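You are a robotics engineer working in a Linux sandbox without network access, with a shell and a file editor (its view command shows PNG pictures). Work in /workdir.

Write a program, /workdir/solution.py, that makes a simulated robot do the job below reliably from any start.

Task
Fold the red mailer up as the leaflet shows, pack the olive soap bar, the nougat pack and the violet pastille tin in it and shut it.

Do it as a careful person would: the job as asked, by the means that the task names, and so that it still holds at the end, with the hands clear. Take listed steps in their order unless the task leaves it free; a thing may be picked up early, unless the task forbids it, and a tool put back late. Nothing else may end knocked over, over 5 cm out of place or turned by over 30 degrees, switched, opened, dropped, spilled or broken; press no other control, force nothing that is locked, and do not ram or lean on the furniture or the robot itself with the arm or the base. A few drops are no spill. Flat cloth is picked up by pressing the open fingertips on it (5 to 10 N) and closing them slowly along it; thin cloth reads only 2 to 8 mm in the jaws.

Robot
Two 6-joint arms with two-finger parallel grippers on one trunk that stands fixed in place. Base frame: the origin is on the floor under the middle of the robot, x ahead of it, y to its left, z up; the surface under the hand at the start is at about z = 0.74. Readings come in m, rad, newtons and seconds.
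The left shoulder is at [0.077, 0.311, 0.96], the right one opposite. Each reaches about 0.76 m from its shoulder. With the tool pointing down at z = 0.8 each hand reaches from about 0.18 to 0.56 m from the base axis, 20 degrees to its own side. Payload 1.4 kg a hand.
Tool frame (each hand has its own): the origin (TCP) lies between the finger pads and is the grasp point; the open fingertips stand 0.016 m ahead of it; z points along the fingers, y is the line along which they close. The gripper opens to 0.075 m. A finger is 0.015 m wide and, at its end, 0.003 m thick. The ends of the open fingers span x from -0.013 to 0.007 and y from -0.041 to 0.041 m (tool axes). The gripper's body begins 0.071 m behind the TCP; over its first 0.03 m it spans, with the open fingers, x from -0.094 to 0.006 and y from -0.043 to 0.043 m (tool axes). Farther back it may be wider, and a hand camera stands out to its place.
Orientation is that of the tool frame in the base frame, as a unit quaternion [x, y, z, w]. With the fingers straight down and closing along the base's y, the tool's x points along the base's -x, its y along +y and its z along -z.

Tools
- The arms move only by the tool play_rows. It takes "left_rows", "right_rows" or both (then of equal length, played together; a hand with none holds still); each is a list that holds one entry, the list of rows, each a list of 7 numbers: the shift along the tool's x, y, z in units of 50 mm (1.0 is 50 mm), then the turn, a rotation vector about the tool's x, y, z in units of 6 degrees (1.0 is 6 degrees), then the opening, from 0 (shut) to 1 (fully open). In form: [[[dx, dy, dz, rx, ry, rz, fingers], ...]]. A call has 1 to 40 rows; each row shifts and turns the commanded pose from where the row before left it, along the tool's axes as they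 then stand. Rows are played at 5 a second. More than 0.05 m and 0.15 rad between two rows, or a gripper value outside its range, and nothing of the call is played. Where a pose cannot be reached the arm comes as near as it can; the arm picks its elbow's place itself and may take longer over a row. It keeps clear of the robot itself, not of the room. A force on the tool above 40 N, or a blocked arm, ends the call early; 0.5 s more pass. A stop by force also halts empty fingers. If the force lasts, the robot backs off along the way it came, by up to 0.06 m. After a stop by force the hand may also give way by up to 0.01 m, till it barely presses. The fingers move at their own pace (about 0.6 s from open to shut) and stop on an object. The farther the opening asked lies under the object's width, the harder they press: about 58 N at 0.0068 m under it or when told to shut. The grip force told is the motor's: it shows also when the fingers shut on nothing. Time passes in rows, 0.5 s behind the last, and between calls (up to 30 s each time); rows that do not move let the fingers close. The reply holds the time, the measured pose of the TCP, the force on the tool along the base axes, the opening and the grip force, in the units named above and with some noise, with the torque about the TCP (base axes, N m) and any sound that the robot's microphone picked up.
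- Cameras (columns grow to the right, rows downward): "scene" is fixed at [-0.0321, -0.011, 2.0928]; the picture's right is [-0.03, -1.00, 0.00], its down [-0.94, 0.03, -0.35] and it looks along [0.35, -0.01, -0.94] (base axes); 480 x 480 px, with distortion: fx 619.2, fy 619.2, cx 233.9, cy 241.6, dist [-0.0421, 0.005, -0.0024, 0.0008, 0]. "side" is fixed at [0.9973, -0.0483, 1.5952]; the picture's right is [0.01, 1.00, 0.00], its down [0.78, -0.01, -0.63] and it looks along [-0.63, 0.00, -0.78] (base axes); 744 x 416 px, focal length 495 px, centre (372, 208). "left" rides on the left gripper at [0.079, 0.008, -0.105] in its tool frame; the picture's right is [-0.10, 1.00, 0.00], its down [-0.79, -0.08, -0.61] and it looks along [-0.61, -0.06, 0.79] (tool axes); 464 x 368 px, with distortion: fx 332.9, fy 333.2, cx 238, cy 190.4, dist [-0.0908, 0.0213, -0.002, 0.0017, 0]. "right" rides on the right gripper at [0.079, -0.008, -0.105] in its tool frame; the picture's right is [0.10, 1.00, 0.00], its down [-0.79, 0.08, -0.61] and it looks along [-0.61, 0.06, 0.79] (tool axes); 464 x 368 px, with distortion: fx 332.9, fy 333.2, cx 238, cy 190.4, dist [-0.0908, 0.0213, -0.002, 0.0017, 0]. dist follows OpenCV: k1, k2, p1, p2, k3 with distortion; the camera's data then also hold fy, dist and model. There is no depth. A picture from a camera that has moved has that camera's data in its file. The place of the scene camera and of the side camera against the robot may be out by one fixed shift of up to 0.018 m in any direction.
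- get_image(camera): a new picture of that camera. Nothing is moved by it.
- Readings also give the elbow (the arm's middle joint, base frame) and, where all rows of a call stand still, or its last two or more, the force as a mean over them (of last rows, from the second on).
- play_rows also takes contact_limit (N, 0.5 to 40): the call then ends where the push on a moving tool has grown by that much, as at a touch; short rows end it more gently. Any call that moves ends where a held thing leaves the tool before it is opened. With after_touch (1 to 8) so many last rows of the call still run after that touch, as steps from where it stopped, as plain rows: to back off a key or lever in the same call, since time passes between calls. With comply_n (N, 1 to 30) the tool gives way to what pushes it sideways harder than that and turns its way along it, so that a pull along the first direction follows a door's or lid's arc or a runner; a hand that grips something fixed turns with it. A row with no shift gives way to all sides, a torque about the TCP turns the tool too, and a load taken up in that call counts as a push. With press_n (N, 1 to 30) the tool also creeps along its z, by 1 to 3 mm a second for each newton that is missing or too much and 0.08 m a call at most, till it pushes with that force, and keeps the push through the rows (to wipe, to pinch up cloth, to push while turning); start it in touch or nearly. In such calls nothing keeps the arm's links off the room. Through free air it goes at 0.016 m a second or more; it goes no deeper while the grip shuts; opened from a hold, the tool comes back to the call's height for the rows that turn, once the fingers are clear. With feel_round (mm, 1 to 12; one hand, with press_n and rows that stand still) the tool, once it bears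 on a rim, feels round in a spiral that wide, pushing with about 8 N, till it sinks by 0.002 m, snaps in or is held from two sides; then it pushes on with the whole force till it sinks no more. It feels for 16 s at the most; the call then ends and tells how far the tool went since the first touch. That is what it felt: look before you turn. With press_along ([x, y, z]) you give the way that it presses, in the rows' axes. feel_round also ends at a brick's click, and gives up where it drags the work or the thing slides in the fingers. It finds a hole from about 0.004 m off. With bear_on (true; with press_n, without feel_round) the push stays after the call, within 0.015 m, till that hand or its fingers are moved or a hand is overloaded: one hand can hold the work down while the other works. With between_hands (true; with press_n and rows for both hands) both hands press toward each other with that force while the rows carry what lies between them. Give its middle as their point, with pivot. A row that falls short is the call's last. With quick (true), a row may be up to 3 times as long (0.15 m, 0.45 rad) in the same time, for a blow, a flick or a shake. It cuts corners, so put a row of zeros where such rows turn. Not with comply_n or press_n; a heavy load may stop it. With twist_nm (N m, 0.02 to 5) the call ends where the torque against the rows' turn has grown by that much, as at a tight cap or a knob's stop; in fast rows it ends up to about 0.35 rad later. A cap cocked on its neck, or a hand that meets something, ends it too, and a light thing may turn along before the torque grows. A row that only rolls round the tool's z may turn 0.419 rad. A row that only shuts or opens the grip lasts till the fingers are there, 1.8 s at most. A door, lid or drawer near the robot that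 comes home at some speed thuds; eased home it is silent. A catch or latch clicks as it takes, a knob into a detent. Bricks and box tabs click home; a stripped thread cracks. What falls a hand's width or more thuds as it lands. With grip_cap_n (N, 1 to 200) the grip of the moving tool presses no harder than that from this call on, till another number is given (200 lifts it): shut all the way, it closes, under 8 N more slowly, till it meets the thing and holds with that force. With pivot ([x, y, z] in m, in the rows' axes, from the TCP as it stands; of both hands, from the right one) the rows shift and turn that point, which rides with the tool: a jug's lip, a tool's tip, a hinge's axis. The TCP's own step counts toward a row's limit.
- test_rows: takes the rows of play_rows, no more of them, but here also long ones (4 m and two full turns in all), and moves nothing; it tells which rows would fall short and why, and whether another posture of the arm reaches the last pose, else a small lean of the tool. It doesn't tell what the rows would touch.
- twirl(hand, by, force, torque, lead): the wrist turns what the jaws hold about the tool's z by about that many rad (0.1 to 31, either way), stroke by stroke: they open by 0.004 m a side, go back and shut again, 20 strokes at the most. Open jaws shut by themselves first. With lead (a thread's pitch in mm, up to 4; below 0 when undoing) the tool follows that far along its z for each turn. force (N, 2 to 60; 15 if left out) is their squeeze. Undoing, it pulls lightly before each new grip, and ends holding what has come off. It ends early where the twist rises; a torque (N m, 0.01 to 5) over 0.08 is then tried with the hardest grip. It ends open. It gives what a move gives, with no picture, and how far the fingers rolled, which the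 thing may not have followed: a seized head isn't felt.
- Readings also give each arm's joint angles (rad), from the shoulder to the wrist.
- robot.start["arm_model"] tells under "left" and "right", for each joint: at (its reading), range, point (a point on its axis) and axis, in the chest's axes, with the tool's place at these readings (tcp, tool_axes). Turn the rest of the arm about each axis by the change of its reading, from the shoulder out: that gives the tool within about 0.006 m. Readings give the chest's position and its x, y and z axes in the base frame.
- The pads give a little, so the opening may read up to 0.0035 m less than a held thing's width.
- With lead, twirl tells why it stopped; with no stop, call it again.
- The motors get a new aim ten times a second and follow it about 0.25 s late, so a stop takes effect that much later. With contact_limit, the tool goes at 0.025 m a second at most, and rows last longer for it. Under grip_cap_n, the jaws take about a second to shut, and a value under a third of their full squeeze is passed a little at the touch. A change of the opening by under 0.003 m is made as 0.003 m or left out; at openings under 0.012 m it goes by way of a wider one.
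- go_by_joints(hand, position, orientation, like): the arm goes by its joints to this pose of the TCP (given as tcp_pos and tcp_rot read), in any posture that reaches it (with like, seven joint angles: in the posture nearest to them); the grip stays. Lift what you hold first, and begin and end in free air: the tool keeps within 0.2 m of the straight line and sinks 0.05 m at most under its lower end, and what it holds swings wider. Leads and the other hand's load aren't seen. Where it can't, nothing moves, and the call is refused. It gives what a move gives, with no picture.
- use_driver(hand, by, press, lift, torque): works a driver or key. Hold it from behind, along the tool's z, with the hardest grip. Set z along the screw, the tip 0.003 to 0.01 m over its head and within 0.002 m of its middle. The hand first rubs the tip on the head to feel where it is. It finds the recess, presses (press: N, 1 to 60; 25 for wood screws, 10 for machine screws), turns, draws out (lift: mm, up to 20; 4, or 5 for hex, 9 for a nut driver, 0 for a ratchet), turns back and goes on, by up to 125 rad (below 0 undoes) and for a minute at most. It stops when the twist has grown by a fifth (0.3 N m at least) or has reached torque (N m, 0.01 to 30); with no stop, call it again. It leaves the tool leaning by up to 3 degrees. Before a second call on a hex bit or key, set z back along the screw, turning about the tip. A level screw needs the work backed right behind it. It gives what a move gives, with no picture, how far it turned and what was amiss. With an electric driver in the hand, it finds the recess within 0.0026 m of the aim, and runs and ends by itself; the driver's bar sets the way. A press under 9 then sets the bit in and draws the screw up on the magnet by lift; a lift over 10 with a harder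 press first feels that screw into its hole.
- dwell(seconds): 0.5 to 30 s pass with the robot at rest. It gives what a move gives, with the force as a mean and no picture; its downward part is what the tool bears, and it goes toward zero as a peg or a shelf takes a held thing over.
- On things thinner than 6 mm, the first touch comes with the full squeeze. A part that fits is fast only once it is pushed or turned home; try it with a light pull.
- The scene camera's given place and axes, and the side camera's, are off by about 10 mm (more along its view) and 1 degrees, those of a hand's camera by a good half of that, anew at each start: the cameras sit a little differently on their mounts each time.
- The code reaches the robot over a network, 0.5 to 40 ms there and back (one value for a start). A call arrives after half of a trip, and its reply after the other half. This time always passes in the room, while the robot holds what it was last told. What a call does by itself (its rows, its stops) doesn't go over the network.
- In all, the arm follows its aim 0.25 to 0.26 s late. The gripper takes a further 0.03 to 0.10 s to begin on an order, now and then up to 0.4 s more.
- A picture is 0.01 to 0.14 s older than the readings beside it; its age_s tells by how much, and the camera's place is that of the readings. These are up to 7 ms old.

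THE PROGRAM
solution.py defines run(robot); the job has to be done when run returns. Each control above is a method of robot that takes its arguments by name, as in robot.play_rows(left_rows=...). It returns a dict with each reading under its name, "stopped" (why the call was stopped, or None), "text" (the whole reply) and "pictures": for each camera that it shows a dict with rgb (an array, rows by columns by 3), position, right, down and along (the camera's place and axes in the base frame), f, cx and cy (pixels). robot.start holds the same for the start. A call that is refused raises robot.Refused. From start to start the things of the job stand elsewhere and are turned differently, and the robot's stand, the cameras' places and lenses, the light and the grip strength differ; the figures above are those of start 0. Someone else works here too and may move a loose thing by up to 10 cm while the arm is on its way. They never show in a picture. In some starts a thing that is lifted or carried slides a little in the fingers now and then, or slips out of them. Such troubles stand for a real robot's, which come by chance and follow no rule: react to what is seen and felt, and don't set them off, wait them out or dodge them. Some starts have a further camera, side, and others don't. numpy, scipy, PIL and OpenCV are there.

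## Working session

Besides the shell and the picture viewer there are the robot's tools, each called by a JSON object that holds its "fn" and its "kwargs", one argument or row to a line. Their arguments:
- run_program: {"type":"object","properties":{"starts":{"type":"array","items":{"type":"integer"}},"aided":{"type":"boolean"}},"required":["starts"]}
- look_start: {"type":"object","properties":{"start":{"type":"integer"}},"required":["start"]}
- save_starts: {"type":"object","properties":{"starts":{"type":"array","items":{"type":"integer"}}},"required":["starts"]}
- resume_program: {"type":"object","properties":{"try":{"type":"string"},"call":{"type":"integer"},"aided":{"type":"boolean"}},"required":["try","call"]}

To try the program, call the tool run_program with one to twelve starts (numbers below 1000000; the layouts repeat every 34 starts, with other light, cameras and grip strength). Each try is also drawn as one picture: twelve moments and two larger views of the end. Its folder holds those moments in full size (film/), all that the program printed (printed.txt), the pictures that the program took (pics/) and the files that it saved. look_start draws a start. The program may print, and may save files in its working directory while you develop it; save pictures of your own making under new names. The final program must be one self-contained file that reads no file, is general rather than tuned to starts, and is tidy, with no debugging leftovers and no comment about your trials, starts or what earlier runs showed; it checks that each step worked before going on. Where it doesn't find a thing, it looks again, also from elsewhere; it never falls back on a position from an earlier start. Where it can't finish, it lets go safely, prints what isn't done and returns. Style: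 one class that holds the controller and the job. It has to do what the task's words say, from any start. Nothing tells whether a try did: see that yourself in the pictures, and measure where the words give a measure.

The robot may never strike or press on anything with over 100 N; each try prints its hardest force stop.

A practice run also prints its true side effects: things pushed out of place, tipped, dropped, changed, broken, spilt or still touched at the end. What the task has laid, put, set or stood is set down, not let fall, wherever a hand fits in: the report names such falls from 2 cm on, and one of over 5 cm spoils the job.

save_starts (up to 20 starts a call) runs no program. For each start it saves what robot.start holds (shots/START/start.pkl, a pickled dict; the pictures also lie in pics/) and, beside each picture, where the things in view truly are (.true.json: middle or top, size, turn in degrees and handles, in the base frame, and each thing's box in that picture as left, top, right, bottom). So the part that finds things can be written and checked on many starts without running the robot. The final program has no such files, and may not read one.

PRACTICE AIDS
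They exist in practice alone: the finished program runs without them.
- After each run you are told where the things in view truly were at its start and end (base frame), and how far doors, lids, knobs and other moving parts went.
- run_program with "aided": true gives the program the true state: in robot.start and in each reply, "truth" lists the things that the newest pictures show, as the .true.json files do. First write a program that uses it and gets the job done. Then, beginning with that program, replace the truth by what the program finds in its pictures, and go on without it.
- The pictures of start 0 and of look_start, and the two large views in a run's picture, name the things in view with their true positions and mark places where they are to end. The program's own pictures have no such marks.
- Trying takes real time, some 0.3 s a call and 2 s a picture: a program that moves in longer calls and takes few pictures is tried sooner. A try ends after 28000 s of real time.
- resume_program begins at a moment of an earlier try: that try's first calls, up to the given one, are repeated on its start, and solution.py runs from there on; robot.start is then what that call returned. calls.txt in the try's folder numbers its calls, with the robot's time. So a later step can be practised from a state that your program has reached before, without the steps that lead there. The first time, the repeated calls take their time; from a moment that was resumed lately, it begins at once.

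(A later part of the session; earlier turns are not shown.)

```bash
cd /workdir; cat src/17_route.py src/20_see.py src/30_cal.py
```

```text
    # ------------------------------------------------------------------ finding a way

    def free_space(self):
        """A function that tells how far points are from the mailer, the other things, the table and the trunk."""
        cell, corner, shape = 0.008, np.array([0.0, -0.72, TABLE]), (110, 180, 44)
        points = [self.clutter]
        for name, (axes, origin) in self.frames().items():
            rim = self.rim[name][0]
            points.append(np.linspace(rim, rim.mean(axis=0), 12).reshape(-1, 3) @ axes.T + origin)
        cells = np.round((np.vstack(points) - corner) / cell).astype(int)
        free = np.ones(shape, bool)
        free[tuple(np.clip(cells, 0, np.array(shape) - 1).T)] = False
        free[:, :, 0] = free[:21, 36:145, 10:17] = False
        distance = distance_transform_edt(free, sampling=cell).astype('f')

        def lookup(points):
            cells = np.clip(np.round((points - corner) / cell).astype(int), 0, np.array(shape) - 1)
            return distance[cells[..., 0], cells[..., 1], cells[..., 2]] + np.minimum(points[..., 2] - TABLE, 0)

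        return lookup

    def bulk(self, hand, joints):
        """Centres and radii of the balls by which the robot keeps its arms apart."""
        tip, axes, chain = self.forward(hand, joints)
        on_hand = np.array([(-0.045, 0, -0.13), (-0.045, 0, -0.09), (-0.08, 0, -0.09), (-0.01, 0, -0.09), (0.04, 0, -0.13),
                            (0.08, 0, -0.125), (-0.02, 0, -0.045), (0, 0, -0.01)])
        on_arm = np.array([(0, 1, 0, 0), (0, 0.6, 0.4, 0), (0, 0.3, 0.7, 0), (0, 0, 1, 0), (0, 0, 0, 1)])
        centres = np.concatenate([on_arm @ chain, tip[..., None, :] + on_hand @ np.swapaxes(axes, -1, -2)], axis=-2)
        return centres, np.array([40, 40, 40, 68, 68, 53, 53, 30, 30, 18, 18, 22, 16]) / 1000

    def clearance(self, hand, joints, opening, space):
        """How far the arm keeps from everything at each set of the motors' angles, limits of the joints included."""
        shift, tilt = self.base[hand]
        tip, axes, chain = self.forward(hand, joints + self.offset[hand])
        shell = np.vstack([self.finger_points(opening)[::13], self.body_points()[::3]])
        points = (tip[..., None, :] + shell @ np.swapaxes(axes, -1, -2)) @ tilt.T + shift
        links = np.array([(0, 0.5, 0.5, 0), (0, 0.25, 0.75, 0), (0, 0, 1, 0), (0, 0, 0, 1)]) @ chain @ tilt.T + shift
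        mine, radii = self.bulk(hand, joints)
        other = self.bulk(OTHER[hand], self.inverse(OTHER[hand], *self.sent[OTHER[hand]])[0])[0]
        apart = np.linalg.norm(mine[..., None, :] - other, axis=-1) - radii[:, None] - radii
        folded = np.linalg.norm(mine[..., 5:, None, :] - np.linspace(chain[..., 0, :], chain[..., 1, :], 4, axis=-2)[
            ..., None, :, :], axis=-1) - radii[5:, None] - 0.04
        room = np.minimum(joints - JOINT_LOW - [0, 0, 0.4, 0, 0, 0], JOINT_HIGH - joints).min(axis=-1)
        return np.min([space(points).min(axis=-1), space(links).min(axis=-1) - 0.04, apart.min(axis=(-1, -2)),
                       folded.min(axis=(-1, -2)), 0.015 + room / 3], axis=0)

    def route(self, hand, end, margin=0.04):
        """Poses along a smooth way through the joints to a pose, bent so that it keeps clear of everything."""
        first, last = (self.motor_joints(hand, *pose[:2])[0] for pose in (self.goal[hand], end))
        space, opening = self.free_space(), max(self.goal[hand][2], end[2])
        t = np.linspace(0, 1, 31)[:, None]
        bows = np.sin(np.pi * t * [1, 2, 3]) / [1, 2, 3]

        def judge(bends):
            ways = first + t * (last - first) + bows @ bends
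            steps = np.linalg.norm(np.gradient(ways, axis=-2) * [1, 1, 1, 0.5, 0.4, 0.2], axis=-1)
            clear = self.clearance(hand, ways, opening, space)
            return ways, (steps + 400 * (steps + 0.02) * np.maximum(1 - clear / margin, 0) ** 3).sum(axis=-1), clear

        way, cost, clear = judge(np.zeros((3, 6)))
        wanted = np.minimum(min(clear[0], clear[-1]) - 0.004 + 0.3 * np.minimum(t, 1 - t)[:, 0], 0.7 * margin)
        for spread in (0.25, 0.45, 0.7):
            if (clear >= wanted).all():
                break
            mean = np.zeros((3, 6))
            for _ in range(7):
                trials = np.vstack([mean + spread * self.chance.normal(size=(79, 3, 6)), [mean]])
                ways, costs, clears = judge(trials)
                best = np.argsort(costs)[:10]
                mean, spread = trials[best].mean(axis=0), 0.02 + trials[best].std(axis=0)
                if costs[best[0]] < cost:
                    way, cost, clear = ways[best[0]], costs[best[0]], clears[best[0]]
        if clear.min() < min(0.008, clear[0] - 0.005, clear[-1] - 0.005):
            raise Unfinished(f'the {hand} hand finds no clear way')
        poses = [self.true_pose(hand, joints) for joints in way]
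        pace = np.cumsum([0] + [max(np.linalg.norm(b[0] - a[0]) / np.clip(gap, 0.02, 0.04),
                                    np.linalg.norm(spin_of(a[1].T @ b[1])) / 0.13, 1e-6)
                                for a, b, gap in zip(poses, poses[1:], clear)])
        marks = np.linspace(0, pace[-1], int(pace[-1]) + 2)[1:]
        return [(*self.true_pose(hand, joints), end[2], FREE)
                for joints in np.array([np.interp(marks, pace, column) for column in way.T]).T]

    def travel(self, hand, pose, approach=FREE):
        """Goes by a clear way to where the approach begins, and from there straight on to a pose."""
        for _ in range(3):
            path = self.route(hand, (pose[0] - approach, *pose[1:]))
            if self.play({hand: path + [(tip, *pose[1:3]) for tip in np.linspace(
                    pose[0] - approach, pose[0], 2 + int(np.linalg.norm(approach) / 0.02))]}):
                return
        raise Unfinished(f'the {hand} hand does not get to its place')

    def park(self, *hands):
        for hand in hands:
            place = np.array([0.25, 0.44 * SIDE[hand], 0.97])
            if np.linalg.norm(self.goal[hand][0] - place) > 0.001:
                self.travel(hand, (place, TOOL_DOWN, self.goal[hand][2]))
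    # ------------------------------------------------------------------ the mailer's model

    @staticmethod
    def rim_points():
        """For each panel, points along its outline with the way out of the panel at each."""
        rim = {}
        for name, (_, _, _, outline) in PANELS.items():
            sense = np.sign(cv2.contourArea(outline[:, :2].astype('f'), oriented=True))
            points, ways = [], []
            for a, b in zip(outline, np.roll(outline, -1, axis=0)):
                length = np.linalg.norm(b - a)
                count = max(1, int(length / 0.004) - 1)
                points += [a + (b - a) * (i + 1) / (count + 1) for i in range(count)]
                ways += [sense * np.cross(b - a, [0, 0, 1]) / length] * count
            rim[name] = (np.array(points), np.array(ways))
        return rim

    def frames(self, box=None, fold=None):
        """For each panel, the rotation and shift that take points of the flat pattern to where they are.

        The floor's own angle is its tilt about the back crease."""
        box = self.box if box is None else box
        fold = fold or self.fold
        frames = {}
        for name, (parent, way, crease, _) in PANELS.items():
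            if parent is None:
                axes, origin = turn('z', box[2]), np.array([box[0], box[1], TABLE + CARD / 2])
            else:
                axes, origin = frames[parent]
            bend = turn([way[1], -way[0], 0], fold[name])
            frames[name] = (axes @ bend, origin + axes @ (crease * (way - bend @ way)))
        return frames

    def at(self, a, b, z):
        """A place of the mailer's frame in the base frame."""
        return np.array([self.box[0], self.box[1], TABLE]) + turn('z', self.box[2]) @ [a, b, z]

    # ------------------------------------------------------------------ pictures

    @staticmethod
    def stated_pose(picture):
        u, _, v = np.linalg.svd(np.array([picture['right'], picture['down'], picture['along']]).T)
        return np.array(picture['position']), u @ v

    def view(self, name, picture):
        """A picture with its camera's true pose and its colours as log ratios, which shade hardly changes."""
        light = cv2.GaussianBlur(picture['rgb'].astype('f'), (0, 0), 0.6) + 4
        red_green, green_blue = np.log(light[..., 0] / light[..., 1]), np.log(light[..., 1] / light[..., 2])
        view = dict(picture, name=name, light=light, red_green=red_green, green_blue=green_blue,
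                    red=(red_green > 0.56) & (red_green - green_blue > 0.3) & (green_blue > -0.2),
                    wood=(red_green > 0.08) & (red_green < 0.5) & (green_blue > np.maximum(0.24, red_green - 0.03)),
                    joints=self.read_joints(name) if name in SIDE else None)
        self.place_camera(view)
        return view

    def place_camera(self, view):
        name = view['name']
        tip, tool = self.true_pose(name, view['joints']) if name in SIDE else (np.zeros(3), np.eye(3))
        view['place'], view['axes'] = tip + tool @ self.mount[name][0], tool @ self.mount[name][1]

    def look(self, name):
        return self.view(name, self.take(self.robot.get_image(camera=name))['pictures'][name])

    @staticmethod
    def project(view, points, pose=None):
        """Pixels of points; those behind the camera or far to its side come out well off the picture."""
        place, axes = pose or (view['place'], view['axes'])
        seen = (points - place) @ axes
        depth = np.maximum(seen[..., 2], 0.005)
        x, y = np.clip(seen[..., 0] / depth, -5, 5), np.clip(seen[..., 1] / depth, -5, 5)
        k1, k2, p1, p2, k3 = view.get('dist', np.zeros(5))
        r2 = np.minimum(x * x + y * y, 1.5)
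        radial = 1 + r2 * (k1 + r2 * (k2 + r2 * k3))
        x, y = x * radial + 2 * p1 * x * y + p2 * (r2 + 2 * x * x), y * radial + p1 * (r2 + 2 * y * y) + 2 * p2 * x * y
        return np.stack([view['f'] * x + view['cx'], view.get('fy', view['f']) * y + view['cy']], axis=-1)

    @staticmethod
    def sample(image, pixels):
        return map_coordinates(image.astype('f', copy=False), [pixels[..., 1], pixels[..., 0]], order=1)

    def from_above(self, view, image, xs, ys, height=0.0):
        """An image of the view laid out on a level plane, rows along x and columns along y."""
        x, y = np.meshgrid(xs, ys, indexing='ij')
        return self.sample(image, self.project(view, np.stack([x, y, np.full_like(x, TABLE + height)], axis=-1)))

    def silhouette(self, view, frames):
        mask = np.zeros(view['red'].shape, 'u1')
        for name, (axes, origin) in frames.items():
            pixels = self.project(view, self.rim[name][0] @ axes.T + origin)
            cv2.fillPoly(mask, [np.round(pixels * 8).astype('i')], 1, shift=3)
            cv2.fillPoly(mask, [np.round(self.project(view, PANELS[name][3] @ axes.T + origin) * 8).astype('i')], 1,
                         shift=3)
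        return mask

    def edges(self, view, frames, reach):
        """Matches the model's outline with the nearest places, within reach pixels, where red gives way to table.

        Gives each match's panel, its point in the flat pattern, the pixel found and the edge's normal there."""
        names, flat, points, out = [], [], [], []
        for index, (name, (axes, origin)) in enumerate(frames.items()):
            rim, ways = self.rim[name]
            face = rim + [0, 0, np.sign((view['place'] - origin) @ axes[:, 2]) * CARD / 2]
            names.append(np.full(len(rim), index))
            flat.append(face)
            points.append(face @ axes.T + origin)
            out.append(np.stack([ways @ axes.T, np.cross(ways, [0, 0, 1]) @ axes.T], axis=1))
        names, flat, points, out = map(np.concatenate, (names, flat, points, out))
        pixels = self.project(view, points)
        across, along = (self.project(view, points + 0.001 * out[:, i]) - pixels for i in (0, 1))
        normal = along[:, ::-1] * [1, -1] / (np.linalg.norm(along, axis=1)[:, None] + 1e-9)
        normal *= np.sign((normal * across).sum(axis=1))[:, None]
        mask = self.silhouette(view, frames)
        keep = ((pixels > 3) & (pixels < np.array(mask.shape[::-1]) - 4)).all(axis=1)
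        keep &= (self.sample(mask, pixels + 3 * normal) < 0.3) & (self.sample(mask, pixels - 3 * normal) > 0.7)
        names, flat, pixels, normal = names[keep], flat[keep], pixels[keep], normal[keep]
        steps = np.arange(-reach - 4, reach + 4.1, 0.5)
        ray = pixels[:, None] + steps[None, :, None] * normal[:, None]
        shade, red, wood = (self.sample(view[key], ray) for key in ('red_green', 'red', 'wood'))
        drop = shade[:, 6:-10] - shade[:, 10:-6]
        score = drop * (red[:, 3:-13] > 0.5) * (np.maximum(wood[:, 12:-4], wood[:, 16:]) > 0.5)
        steps = steps[8:-8]
        best = np.clip((score * (1 - 0.3 * np.abs(steps) / reach)).argmax(axis=1), 1, len(steps) - 2)
        each = np.arange(len(best))
        low, peak, high = (drop[each, best + i] for i in (-1, 0, 1))
        distance = steps[best] + 0.5 * np.clip((low - high) / np.minimum(2 * (low - 2 * peak + high), -1e-6), -1, 1)
        good = score[each, best] > 0.15
        return names[good], flat[good], (pixels + distance[:, None] * normal)[good], normal[good]

    def misfit(self, view, frames, matches, pose=None):
        """How many pixels each matched point of the model lies from its edge."""
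        names, flat, pixels, normal = matches
        axes, origin = (np.array(part)[names] for part in zip(*frames.values()))
        points = np.einsum('nij,nj->ni', axes, flat) + origin
        return ((self.project(view, points, pose) - pixels) * normal).sum(axis=1)

    def find_blank(self, views):
        """Place and heading of the flat blank from scratch, and the share of it that shows red there."""
        cell, half = 0.004, 70
        xs, ys = np.arange(-0.1, 1.1, cell), np.arange(-0.8, 0.8, cell)
        evidence = np.mean([self.from_above(view, view['red'].astype('f') - view['wood'], xs, ys, CARD)
                            for view in views], axis=0).astype('f')
        best = (-np.inf, None)
        for heading in range(-180, 180, 4):
            shape = np.zeros((2 * half + 1,) * 2, 'u1')
            for _, _, _, outline in PANELS.values():
                corners = (outline @ turn('z', heading).T)[:, 1::-1] / cell + half
                cv2.fillPoly(shape, [np.round(corners).astype('i')], 1)
            pattern = 2 * shape.astype('f') - cv2.dilate(shape, np.ones((13, 13), 'u1'))
            _, score, _, (j, i) = cv2.minMaxLoc(cv2.matchTemplate(evidence, pattern, cv2.TM_CCORR))
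            if score > best[0]:
                best = (score, np.array([xs[i + half], ys[j + half], heading]),
                        evidence[i:i + 2 * half + 1, j:j + 2 * half + 1][shape > 0].mean())
        return best[1:]

    def fit_camera(self, view, reaches, slack):
        """Moves a view's camera, by about slack (m, rad), till the model fits; gives the fit's information matrix."""
        frames = self.frames()
        start = (view['place'], view['axes'])
        slack = np.repeat(slack, 3)
        change = np.zeros(6)

        def moved(change):
            return start[0] + change[:3], spin(change[3:]) @ start[1]

        for reach in reaches:
            matches = self.edges(view, frames, reach)
            noise = reach / 5
            change = least_squares(
                lambda x: np.r_[self.robust(self.misfit(view, frames, matches, moved(x)) / noise), x / slack],
                change, x_scale=slack).x
            view['place'], view['axes'] = moved(change)
        error = self.misfit(view, frames, matches)
        slope = np.array([self.misfit(view, frames, matches, moved(change + 1e-6 * unit)) - error
                          for unit in np.eye(6)]) / 1e-6
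        close = np.abs(error) < 1
        view['matched'], view['missed'] = close.sum(), (~close).sum()
        return slope[:, close] @ slope[:, close].T / 0.7 ** 2

    @staticmethod
    def robust(error):
        """Residuals whose squares grow only slowly for outliers."""
        return np.sign(error) * np.sqrt(np.log1p(error ** 2))

    # ------------------------------------------------------------------ calibrating on the flat blank

    @staticmethod
    def lean(yaw=0.0, pitch=0.0, roll=0.0):
        """Tool axes: at zero the fingers point down and close along y, with the camera toward the robot.

        Roll tips the pads so that the fingers point to the left; pitch points them away from the camera."""
        return turn('z', yaw) @ turn('x', roll) @ turn('y', -pitch) @ TOOL_DOWN

    def viewpoints(self, hand, count):
        """Poses as unlike each other as may be from which a hand's camera sees much of the blank."""
        s = SIDE[hand]
        place, axes = self.mount[hand]
        rim = np.vstack([self.rim[name][0] @ frame.T + origin for name, (frame, origin) in self.frames().items()
                         if name not in ('floor', 'back', 'lid')])
        choices = []
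        for yaw, (tilt, way), distance, a in itertools.product(
                range(-150, 61, 30), [(0, 0), (35, 0), (35, -50), (35, -100), (55, -100), (35, 60)],
                (0.22, 0.27, 0.32), (-0.02, 0.08)):
            tool = turn([np.sin(np.radians(s * way)), -np.cos(np.radians(way)), 0], tilt) @ self.lean(s * yaw)
            gaze = tool @ [-0.42, 0, 0.91]
            camera = self.at(a, 0, 0) - distance * gaze
            tip = camera - tool @ place
            joints, room = self.motor_joints(hand, tip, tool)
            seen = (rim - camera) @ tool @ axes
            x, y = seen[:, :2].T / np.maximum(seen[:, 2], 1e-3)
            shown = ((np.abs(x) < 0.65) & (y > -0.55) & (y < np.where(np.abs(x) < 0.2, 0.3, -0.05))).mean()
            if (room > 0.15 and gaze[2] < -0.6 and shown > 0.4 and tip[2] > TABLE + 0.09 and camera[0] > 0.22
                    and camera[2] > TABLE + 0.13 and 0.27 < tip[0] < 0.54 and s * tip[1] > -0.22):
                choices.append((shown, joints, (tip, tool, 1.0)))
        chosen = [max(choices, key=lambda choice: choice[0])] if choices else []
        while 0 < len(chosen) < min(count, len(choices)):
            chosen.append(max(choices, key=lambda choice: choice[0] * min(
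                np.linalg.norm((choice[1] - other[1]) * [1, 1, 1, 2, 2, 1]) for other in chosen)))
        route = chosen[:1]
        while len(route) < len(chosen):
            route.append(min((choice for choice in chosen if not any(choice is done for done in route)),
                             key=lambda choice: np.abs(choice[1] - route[-1][1]).max()))
        return [choice[2] for choice in route]

    def fingertips(self, views):
        """Pixels of the two open fingertips, where the pictures of one hand show them against colour."""
        colour = np.max([view['light'][..., 0] - view['light'][..., 2] for view in views], axis=0)
        grey = (colour < 0.45 * np.median(colour[:150])).astype('u1')
        found = []
        for y in (-0.039, 0.039):
            point = np.array([0.0045, y, 0.0])
            column, line = self.project(views[0], point, self.mount[views[0]['name']]).astype(int)
            window = cv2.morphologyEx(grey[line - 40:line + 50, column - 35:column + 35], cv2.MORPH_OPEN,
                                      np.ones((3, 3), 'u1'))
            lines, columns = np.nonzero(window)
            if len(lines) > 100 and lines.min() > 2:
                found.append((point, np.array([columns[lines < lines.min() + 2].mean() + column - 35,
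                                               lines.min() - 0.5 + line - 40])))
        return found

    def solve_calibration(self, shots, stated, tips):
        """Joint offsets, camera mounts and the blank's pose that best explain what the hands' cameras saw.

        A shot is a view, its camera's pose in the blank's frame and the whitener of that pose's error."""
        guess = self.box.copy()
        arm = np.r_[np.radians([0.6, 0.6, 0.6, 4, 1.5, 2.5]), [0.005] * 3, [0.007] * 3, [0.003] * 3, [0.008] * 2]
        slack = np.r_[arm, arm, 0.03, 0.03, 3]

        def apply(x):
            for hand, part in zip(SIDE, x[:-3].reshape(2, -1)):
                self.offset[hand] = part[:6]
                self.mount[hand] = (stated[hand][0] + part[6:9], spin(part[9:12]) @ stated[hand][1])
                # The readings are about right straight ahead of the shoulder, whatever the joints' offsets.
                ahead = np.array([0.35, 0.3 * SIDE[hand], 0.85])
                tilt = spin([*part[15:], 0])
                tip = self.forward(hand, self.inverse(hand, ahead, TOOL_DOWN)[0] + part[:6])[0]
                self.base[hand] = (ahead + part[12:15] - tilt @ tip, tilt)
            self.box = guess + x[-3:]

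        def errors(x):
            apply(x)
            heading, found = turn('z', self.box[2]), []
            for view, (place, axes), whitener in shots:
                self.place_camera(view)
                found.append(whitener @ np.r_[heading.T @ (view['place'] - self.at(0, 0, 0)) - place,
                                              spin_of(heading.T @ view['axes'] @ axes.T)])
            for view, point, pixel in tips:
                found.append((self.project(view, point, self.mount[view['name']]) - pixel) / 1.5)
            return np.concatenate(found)

        x = least_squares(lambda x: np.r_[errors(x), x / slack], np.zeros(len(slack)), x_scale=slack).x
        x = least_squares(lambda x: np.r_[3 * self.robust(errors(x) / 3), x / slack], x, x_scale=slack).x
        misfit = np.sqrt(np.mean(errors(x) ** 2))
        for hand in SIDE:
            self.goal[hand] = (*self.true_pose(hand, self.inverse(hand, *self.sent[hand])[0]), *self.goal[hand][2:])
        return misfit

    def shot(self, view, rough):
        """A hand's view of the blank with the camera's pose against it, or None where too little of it shows."""
        if rough:
            seen, _ = self.find_blank([view])
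            if abs(wrap(seen[2] - self.box[2])) < 15:
                back = turn('z', self.box[2] - seen[2])
                view['place'] = self.at(0, 0, 0) + back @ (view['place'] - [seen[0], seen[1], TABLE])
                view['axes'] = back @ view['axes']
        information = self.fit_camera(view, (30, 20, 12, 6, 3, 3), (0.015, 0.06))
        if view['matched'] < 60 or view['missed'] > 0.25 * view['matched']:
            return None
        heading = turn('z', self.box[2])
        both = np.kron(np.eye(2), heading)
        spread = both.T @ np.linalg.inv(information + np.eye(6)) @ both + np.diag([0.0007] * 3 + [0.002] * 3) ** 2
        return (view, (heading.T @ (view['place'] - self.at(0, 0, 0)), heading.T @ view['axes']),
                np.linalg.cholesky(np.linalg.inv(spread)).T)

    def calibrate(self):
        """Finds the blank, and on its known outline the true pose of both arms and of every camera."""
        stated = dict(self.mount)
        self.park(*SIDE)
        fixed = [self.look(name) for name in self.fixed]
        self.box, _ = self.find_blank(fixed)
        shots, tips = [], []
        for hand in SIDE:
            views = []
            for pose in self.viewpoints(hand, 6):
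                self.travel(hand, pose)
                views.append(self.look(hand))
                shot = self.shot(views[-1], rough=not any(done[0]['name'] == hand for done in shots))
                if shot:
                    shots.append(shot)
                    self.solve_calibration(shots, stated, tips)
            tips += [(views[0], *tip) for tip in self.fingertips(views)]
            self.park(hand)
        misfit = self.solve_calibration(shots, stated, tips)
        for view in fixed:
            self.fit_camera(view, (20, 12, 6, 3, 3), (0.012, 0.015))
            self.mount[view['name']] = (view['place'], view['axes'])
        return misfit, shots, tips
```

```bash
cd /workdir; cat src/40_fold.py; cat dev/harness.py dev/mk.py dev/lg
```

```text
    # ------------------------------------------------------------------ strokes

    def crease(self, panel, angle):
        """A panel's rotation and shift, as frames gives them, were it folded to this angle."""
        return self.frames(fold={**self.fold, panel: angle})[panel]

    @staticmethod
    def between(keys, steps):
        """Values from key to key, no step in any column larger than the one given for it."""
        keys = np.array(keys, float)
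        values = [keys[0]] if len(keys) == 1 else []
        for key, following in zip(keys, keys[1:]):
            count = int(np.ceil((np.abs(following - key) / steps).max() - 1e-6))
            values += list(np.linspace(key, following, max(count, 1) + 1)[1:])
        return values

    def stroke(self, panel, edge, yaw, *keys, lift=0.0):
        """Poses in which the pad of the outer finger takes a panel round by a point (a, b) of its edge.

        The tool's yaw is about the one given. Each key gives: the panel's angle, how far the fingertip's leading
        corner reaches past the edge, the push toward the crease, the jaws' opening, and the tool's skew against
        the edge, its pitch, and its roll toward the crease."""
        inward = -PANELS[panel][1]
        sense = inward @ turn('z', yaw)[:, 1]
        path = []
        for angle, bite, push, opening, skew, pitch, roll in self.between(keys, [4, 0.005, 3, 0.15, 7.5, 7.5, 7.5]):
            frame, origin = self.crease(panel, angle)
            axes = self.aim(yaw + sense * skew, pitch, sense * roll)
            corner = origin + frame @ [*edge, 0] + bite * self.aim(yaw, 0, sense * roll)[:, 2]
            across = axes[:, 1] * np.sign(axes[:, 1] @ frame @ (inward + UP))
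            path.append((corner + 0.01 * axes[:, 0] + opening * JAW / 2 * across, axes, opening,
                         frame @ (push * inward + lift * UP)))
        return path

    def touch(self, panel, fold, spot, axes, opening=0.0, finger=0):
        """The pose in which the fingers touch a panel from outside at a spot (a, b), with the creases as in fold.

        With open jaws, finger is the side (tool y) of the one that touches."""
        fold = {**self.fold, **fold}
        family = [panel]
        for name, (parent, *_) in PANELS.items():
            if parent in family and abs(fold[name]) < 15:
                family.append(name)
        outlines = [PANELS[name][3][:, :2].astype('f') for name in family]
        frame, origin = self.frames(fold=fold)[panel]
        points = self.finger_points(0.0)
        points = points[points[:, 1] * finger >= 0] @ axes.T @ frame + [*spot, 0]
        depth = next((point[2] for point in points[np.argsort(-points[:, 2])] if any(
            cv2.pointPolygonTest(outline, point[:2].tolist(), True) > -0.001 for outline in outlines)), 0.0)
        return origin + frame @ [*spot, -depth - CARD / 2] - finger * opening * JAW / 2 * axes[:, 1], axes, opening

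    def shove(self, panel, *keys):
        """Poses in which the shut fingers push a panel round from outside.

        Each key gives: the panel's angle, the spot (a, b) of the pattern that the tips are at, and the tool's yaw,
        pitch and roll."""
        return [self.touch(panel, {panel: angle}, (a, b), self.aim(*lean))
                for angle, a, b, *lean in self.between(keys, [4, 0.012, 0.012, 7, 7, 7])]

    def roll_over(self, side, *keys):
        """Poses in which the inner finger takes a standing side wall's inner half over and down into the box.

        Each key gives: that half's angle from upright, the finger's distance from its crease, the jaws' opening,
        the tool's roll toward the box and the finger's push."""
        s = SIDE[side]
        path = []
        for angle, reach, opening, roll, push in self.between(keys, [6, 0.006, 0.12, 6, 2]):
            fold = {f'{side} outer': 91, f'{side} top': min(angle, 90), f'{side} inner': max(angle - 90, 0)}
            pose = self.touch(f'{side} inner', fold, (0.0, s * (0.163 + reach)), self.aim(0, 33, -s * roll), opening, -s)
            path.append((*pose, push * self.frames(fold={**self.fold, **fold})[f'{side} inner'][0][:, 2]))
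        return path

    def pin(self, hand, a, b, axes, opening=0.0, force=16.0):
        """Presses the fingertips on the card."""
        self.travel(hand, (self.at(a, b, 0.015), axes, opening), -0.025 * UP)
        self.settle(hand, 0.003)
        self.move(hand, (self.at(a, b, CARD),), (None, None, None, -force * UP), step=0.006)

    def get_under(self, hand, panel, edge, yaw, push=5.5):
        """Gets a finger under the edge of a flat panel while the other hand pins the blank.

        The fingertip rocks on the table: one corner lifts the edge by friction, then the other turns in under it.
        Gives the last key of that stroke."""
        holder = OTHER[hand]
        way, crease = PANELS[panel][1:3]
        inward = turn('z', self.box[2]) @ -way
        per_mm = np.degrees(0.001 / (way[:2] @ edge - crease))
        keys = [(0, 0.0015, push, 0.55, 18, -12, 12), (8 * per_mm, 0, push, 0.55, 18, 14, 12),
                (8 * per_mm, 0, push, 0.55, -10, 20, 25), (20 * per_mm, 0, 3, 0.5, -4, 36, 36)]
        tip, axes, opening, _ = self.stroke(panel, edge, yaw, keys[0])[0]
        self.travel(hand, (tip + 0.008 * (UP - inward), axes, opening), -0.03 * UP)
        self.settle(hand)
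        self.move(hand, (tip - 0.008 * inward, None, None, -5 * UP), (tip, None, None, 2 * inward - 5 * UP), step=0.004)
        pressing = self.goal[holder][3][2] * UP
        self.play({hand: self.line(hand, [(None, None, None, push * inward - 4 * UP)]),
                   holder: self.line(holder, [(None, None, None, pressing - push / 3 * inward)])})
        if (tip - self.pose(hand)[0]) @ inward > 0.004:
            self.move(hand, (None, None, None, (push + 2) * inward - 3 * UP))
        path = self.stroke(panel, edge, yaw, *keys)
        downs = np.interp(np.arange(len(path)), [-1, 3, 7, len(path) - 1], [4, 2, 1, 0])
        self.play({hand: [(*pose[:3], pose[3] - down * UP) for pose, down in zip(path, downs)]})
        return keys[-1]

    def carry(self, hand, panel, *keys):
        """Poses in which a hand that pinches a panel moves the mailer.

        Each key gives: the mailer's pose, the floor's tilt, the panel's angle and the push down on the table."""
        frame, origin = self.frames()[panel]
        tip, axes, opening, force = self.goal[hand]
        tip, axes = frame.T @ (tip - origin), frame.T @ axes
        start = (*self.box, self.fold['floor'], self.fold[panel], -force[2])
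        path = []
        for *box, self.fold['floor'], self.fold[panel], press in self.between([start, *keys], [0.012, 0.012, 4, 4, 4, 2]):
            self.box = np.array(box)
            frame, origin = self.frames()[panel]
            path.append((origin + frame @ tip, frame @ axes, opening, -press * UP))
        return path

    def hold(self, hand, b, to=None, pitch=25.0, force=8.0):
        """Pinches the standing front wall from above, slides the mailer to a pose and presses it on the table."""
        frame, origin = self.frames()['front']
        axes = turn('z', self.box[2]) @ turn('y', self.fold['front'] - 90) @ self.lean(-90 * SIDE[hand], pitch)
        tip = origin + frame @ [-0.092, b, 0]
        self.travel(hand, (tip + 0.04 * UP, axes, 0.4), -0.02 * UP)
        self.settle(hand, 0.002)
        self.move(hand, (tip,), (None, None, 0.0), (None,))
        if self.width(hand) < 0.001:
            return False
        to = self.box if to is None else to
        self.play({hand: self.carry(hand, 'front', (*to, 0, 90, 1), (*to, 0, 90, force))})
        return True

    def let_go(self, hand, opening=0.4):
        self.move(hand, (None, None, None, FREE), (None, None, opening), (None,), (self.goal[hand][0] + 0.07 * UP,))

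    def depth_in_blank(self, points):
        """How far inside the flat blank's outline points (a, b) lie."""
        cell, half = 0.002, 150
        shape = np.zeros((2 * half + 1,) * 2, 'u1')
        for _, _, _, outline in PANELS.values():
            cv2.fillPoly(shape, [np.round(outline[:, :2] / cell + half).astype('i')], 1)
        shape = cv2.morphologyEx(shape, cv2.MORPH_CLOSE, np.ones((3, 3), 'u1'))
        return self.sample(cv2.distanceTransform(shape, cv2.DIST_L2, 5), points / cell + half) * cell

    def drag(self, *boxes):
        """Slides the flat blank through these poses, under the fingertips of both hands."""
        boxes = [self.box, *boxes]
        grid = np.array(list(itertools.product(np.arange(-0.1, 0.26, 0.01), np.arange(-0.21, 0.211, 0.01))))
        grid = grid[self.depth_in_blank(grid) > 0.018]
        tracks = np.array([box[:2] + grid @ turn('z', box[2])[:2, :2].T for box in boxes])
        middle = np.mean([box[:2] + turn('z', box[2])[:2, 0] * 0.05 for box in boxes], axis=0)
        spots, leans = {}, {}
        for hand, s in SIDE.items():
            wish = np.array([np.clip(middle[0], 0.36, 0.46), middle[1] + 0.12 * s])
            cost = np.linalg.norm(tracks - wish, axis=2).max(axis=0) + (tracks[..., 0].min(axis=0) < self.edge + 0.02)
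            spots[hand] = np.array([*grid[cost.argmin()], CARD])
            leans[hand] = self.lean(-25 * s, 20, -8 * s)
            self.travel(hand, (self.at(*spots[hand]) + 0.012 * UP, leans[hand], 0.0), -0.03 * UP)
            self.settle(hand, 0.003)
        self.play({hand: self.line(hand, [(self.at(*spots[hand]),), (None, None, None, -5 * UP)], 0.006)
                   for hand in SIDE})
        paths = {hand: [] for hand in SIDE}
        for self.box in self.between(boxes, [0.01, 0.01, 3]):
            for hand, path in paths.items():
                way = self.at(*spots[hand]) - (path or [self.goal[hand]])[-1][0]
                path.append((self.at(*spots[hand]), leans[hand], 0.0, 3.5 * way / (np.linalg.norm(way) + 1e-6) - 5 * UP))
        self.play(paths)
        for _ in range(2):
            lags = {hand: (self.goal[hand][0] - self.pose(hand)[0]) * [1, 1, 0] for hand in SIDE}
            if not 0.006 < max(map(np.linalg.norm, lags.values())) < 0.04:
                break
            self.play({hand: self.line(hand, [(None, None, None, self.goal[hand][3] + 200 * lag)])
                       for hand, lag in lags.items()})
        self.play({hand: self.line(hand, [(None, None, None, FREE), (self.goal[hand][0] + 0.03 * UP,)])
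                   for hand in SIDE})


# ======================= dev harness =======================
import pickle, time, os, traceback
def f3(a): return '['+' '.join('%.4g'%(round(float(x),4)) for x in np.ravel(a))+']'
ABBR={'front wall':'front','back wall':'back','tuck flap':'flap','lid':'lid'}
for _s in SIDE:
    for _a,_b in (('front ear','front ear'),('back ear','back ear'),('outer wall','outer'),('wall top','top'),('inner wall','inner'),('lid wing','wing')): ABBR[_s+' '+_a]=_s+' '+_b
SHORT={n:(''.join(w[0] for w in n.split()).upper() if ' ' in n else n) for n in PANELS}
class Counting:
    def __init__(s,robot,job,n0): s.r=robot; s.n=n0; s.start=robot.start; s.job=job
    def __getattr__(s,k):
        f=getattr(s.r,k)
        if k=='Refused': return f
        def g(**kw):
            s.n+=1; return f(**kw)
        return g
class Dev(MailerJob):
    def __init__(self,robot,state=None):
        self.logf=open('log.txt','w'); self.T={}; self.fresh=set(); self.states={}; self.views=[]; self.recs=[]
        super().__init__(Counting(robot,self,0))
        if state:
            self.__dict__.update(state['d']); self.robot.n=state['n']; self.goal={h:(*g,FREE)[:4] for h,g in self.goal.items()}
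        self.take(robot.start)
    def log(self,*a):
        self.logf.write('#%d '%self.robot.n+' '.join(f3(x) if isinstance(x,(np.ndarray,list)) else '%.4g'%x if isinstance(x,float) else str(x) for x in a)+'\n'); self.logf.flush()
    def take(self,r):
        open('texts.txt','a').write('#%d %s\n%s\n'%(self.robot.n,[k for k in r if not k.startswith(('left','right'))],r.get('text','')[:1500]))
        k=len(self.sounds); super().take(r); self.fresh=set()
        for t in r.get('truth') or []:
            n=t['name'].replace('red mailer ',''); n=ABBR.get(n,n); self.T[n]=t; self.fresh.add(n)
        if 'left_tcp_pos' in r: self.recs.append((self.robot.n,{h:(self.inverse(h,*self.sent[h])[0],self.read_joints(h),self.force(h),np.array(r[h+'_torque'])) for h in SIDE}))
        for s in self.sounds[k:]: self.log('   SOUND',s)
        if r.get('stopped') or 'out of reach' in r['text']:
            self.log('   STOP',(r.get('stopped') or '')[:110],re.findall(r'(\w+) hand out of reach.*?\((row.*?)\)',r['text']).__str__()); self.stops=getattr(self,'stops',0)+1
            if self.stops>getattr(self,'max_stops',1): raise Unfinished('dev: stopped')
        return r
    def command(self,hand,tip,axes,force):
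        j,m=self.motor_joints(hand,tip,axes)
        if m<0 and self.robot.n!=getattr(self,'_un',0): self._un=self.robot.n; self.log('   UNREACH',hand,tip,m,j)
        return super().command(hand,tip,axes,FREE if hasattr(self,'dry') else force)
    def look(self,name):
        v=super().look(name); self.views.append(dict(n=self.robot.n,name=name,pic={k:v[k] for k in v if k not in('light','red_green','green_blue','red','wood')},box=self.box.copy(),fold=dict(self.fold),T=dict(self.T),fresh=set(self.fresh),poses={h:(self.read_joints(h),self.pose(h),self.width(h)) for h in SIDE})); return v
    def mark(self,tag):
        self.states[tag]=pickle.loads(pickle.dumps(dict(n=self.robot.n,d={k:v for k,v in self.__dict__.items() if k not in('robot','logf','states','views','recs','reading','rim')})))
        pickle.dump(self.states,open('states.pkl','wb')); self.log('MARK',tag)
    def save(self): pickle.dump(self.views,open('views.pkl','wb')); pickle.dump(self.recs,open('recs.pkl','wb'))
    def local(self,p): return turn('z',-self.box[2])@(p-self.at(0,0,0))
    def st(self,tag,h):
        p,R=self.pose(h); self.log(tag,h[0],'at',np.round(self.local(p)*1000,1),'err',np.round(turn('z',-self.box[2])@(p-self.goal[h][0])*1000,1),'F',np.round(turn('z',-self.box[2])@self.force(h),0),'w',self.width(h)*1000)
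    def true_box(self):
        m=self.T['red mailer']; return np.array([*m['centre'][:2],wrap(m['yaw']+90)])
    def ang(self,tag=''):
        if 'red mailer' not in self.T: return
        m=self.T['red mailer']
        self.log('  =',tag,'M',m['centre'],wrap(m['yaw']+90),'t%g'%m['tilt']+('' if 'red mailer' in self.fresh else '?'),' '.join(SHORT[k]+'=%.0f'%t['now']+('' if k in self.fresh else '?') for k,t in sorted(self.T.items()) if k in SHORT and abs(t['now'])>1.5 and not(tag=='' and abs(t['now']-self.__dict__.setdefault('shown',{}).get(k,999))<1.5) and self.__dict__.setdefault('shown',{}).update({k:t['now']}) is None))
def sync(J,folds=True):
    if hasattr(J,'dry'): return
    fresh=set()
    for c in ('side','scene'): J.look(c); fresh|=J.fresh
    J.box=J.true_box(); J.fresh=fresh
    J.clutter=np.array([np.array(t['centre'])+turn('z',t.get('yaw',0))@(np.array(t['size'])*u) for n,t in J.T.items() if n not in PANELS and 'mailer' not in n and 'size' in t and 'centre' in t and len(t['size'])==3 for u in itertools.product((-.5,0,.5),repeat=3)])
    for k in J.fold:
        if folds and k in J.T and k!='floor': J.fold[k]=J.T[k]['now']
def run(robot):
    J=Dev(robot,STATE)
    try: experiment(J)
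    except Unfinished as e: J.log('UNFINISHED',e)
    except Exception: J.log(traceback.format_exc()[-700:])
    J.save()
def see(J,tag,*cams):
    fresh=set()
    for c in cams or ('side','scene'): J.look(c); fresh|=J.fresh
    J.fresh=fresh; J.ang(tag)
#!/usr/bin/env python3
# mk.py EXP [RUN TAG]  -> solution.py = src + harness + dev/EXP.py, with the state marked TAG in RUN embedded
import sys,glob,pickle,base64,os
os.chdir('/workdir')
src=''.join(open(f).read() for f in sorted(glob.glob('src/*.py')))
if sys.argv[1]!='final':
    st='None'
    if len(sys.argv)>2:
        run=sorted(glob.glob('runs/*'+sys.argv[2]+'*'))[-1]; s=pickle.load(open(run+'/states.pkl','rb'))[sys.argv[3]]
        st='pickle.loads(__import__("base64").b64decode(%r))'%base64.b64encode(pickle.dumps(s)); print('resume',os.path.basename(run),'call',s['n'])
    src+=open('dev/harness.py').read()+'STATE='+st+'\n'+open('dev/'+sys.argv[1]+'.py').read()
open('solution.py','w').write(src); compile(src,'solution.py','exec')
#!/bin/bash
cd /workdir; for d in $(ls -d runs/$(ls runs | tail -1 | cut -c1-3)*); do [ -n "$1" ] && [[ $d != *"$1" ]] && continue; echo "== $d"; sed 's/\[0\./[./g; s/ 0\./ ./g; s/-0\./-./g; s/  */ /g' $d/log.txt; done
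```

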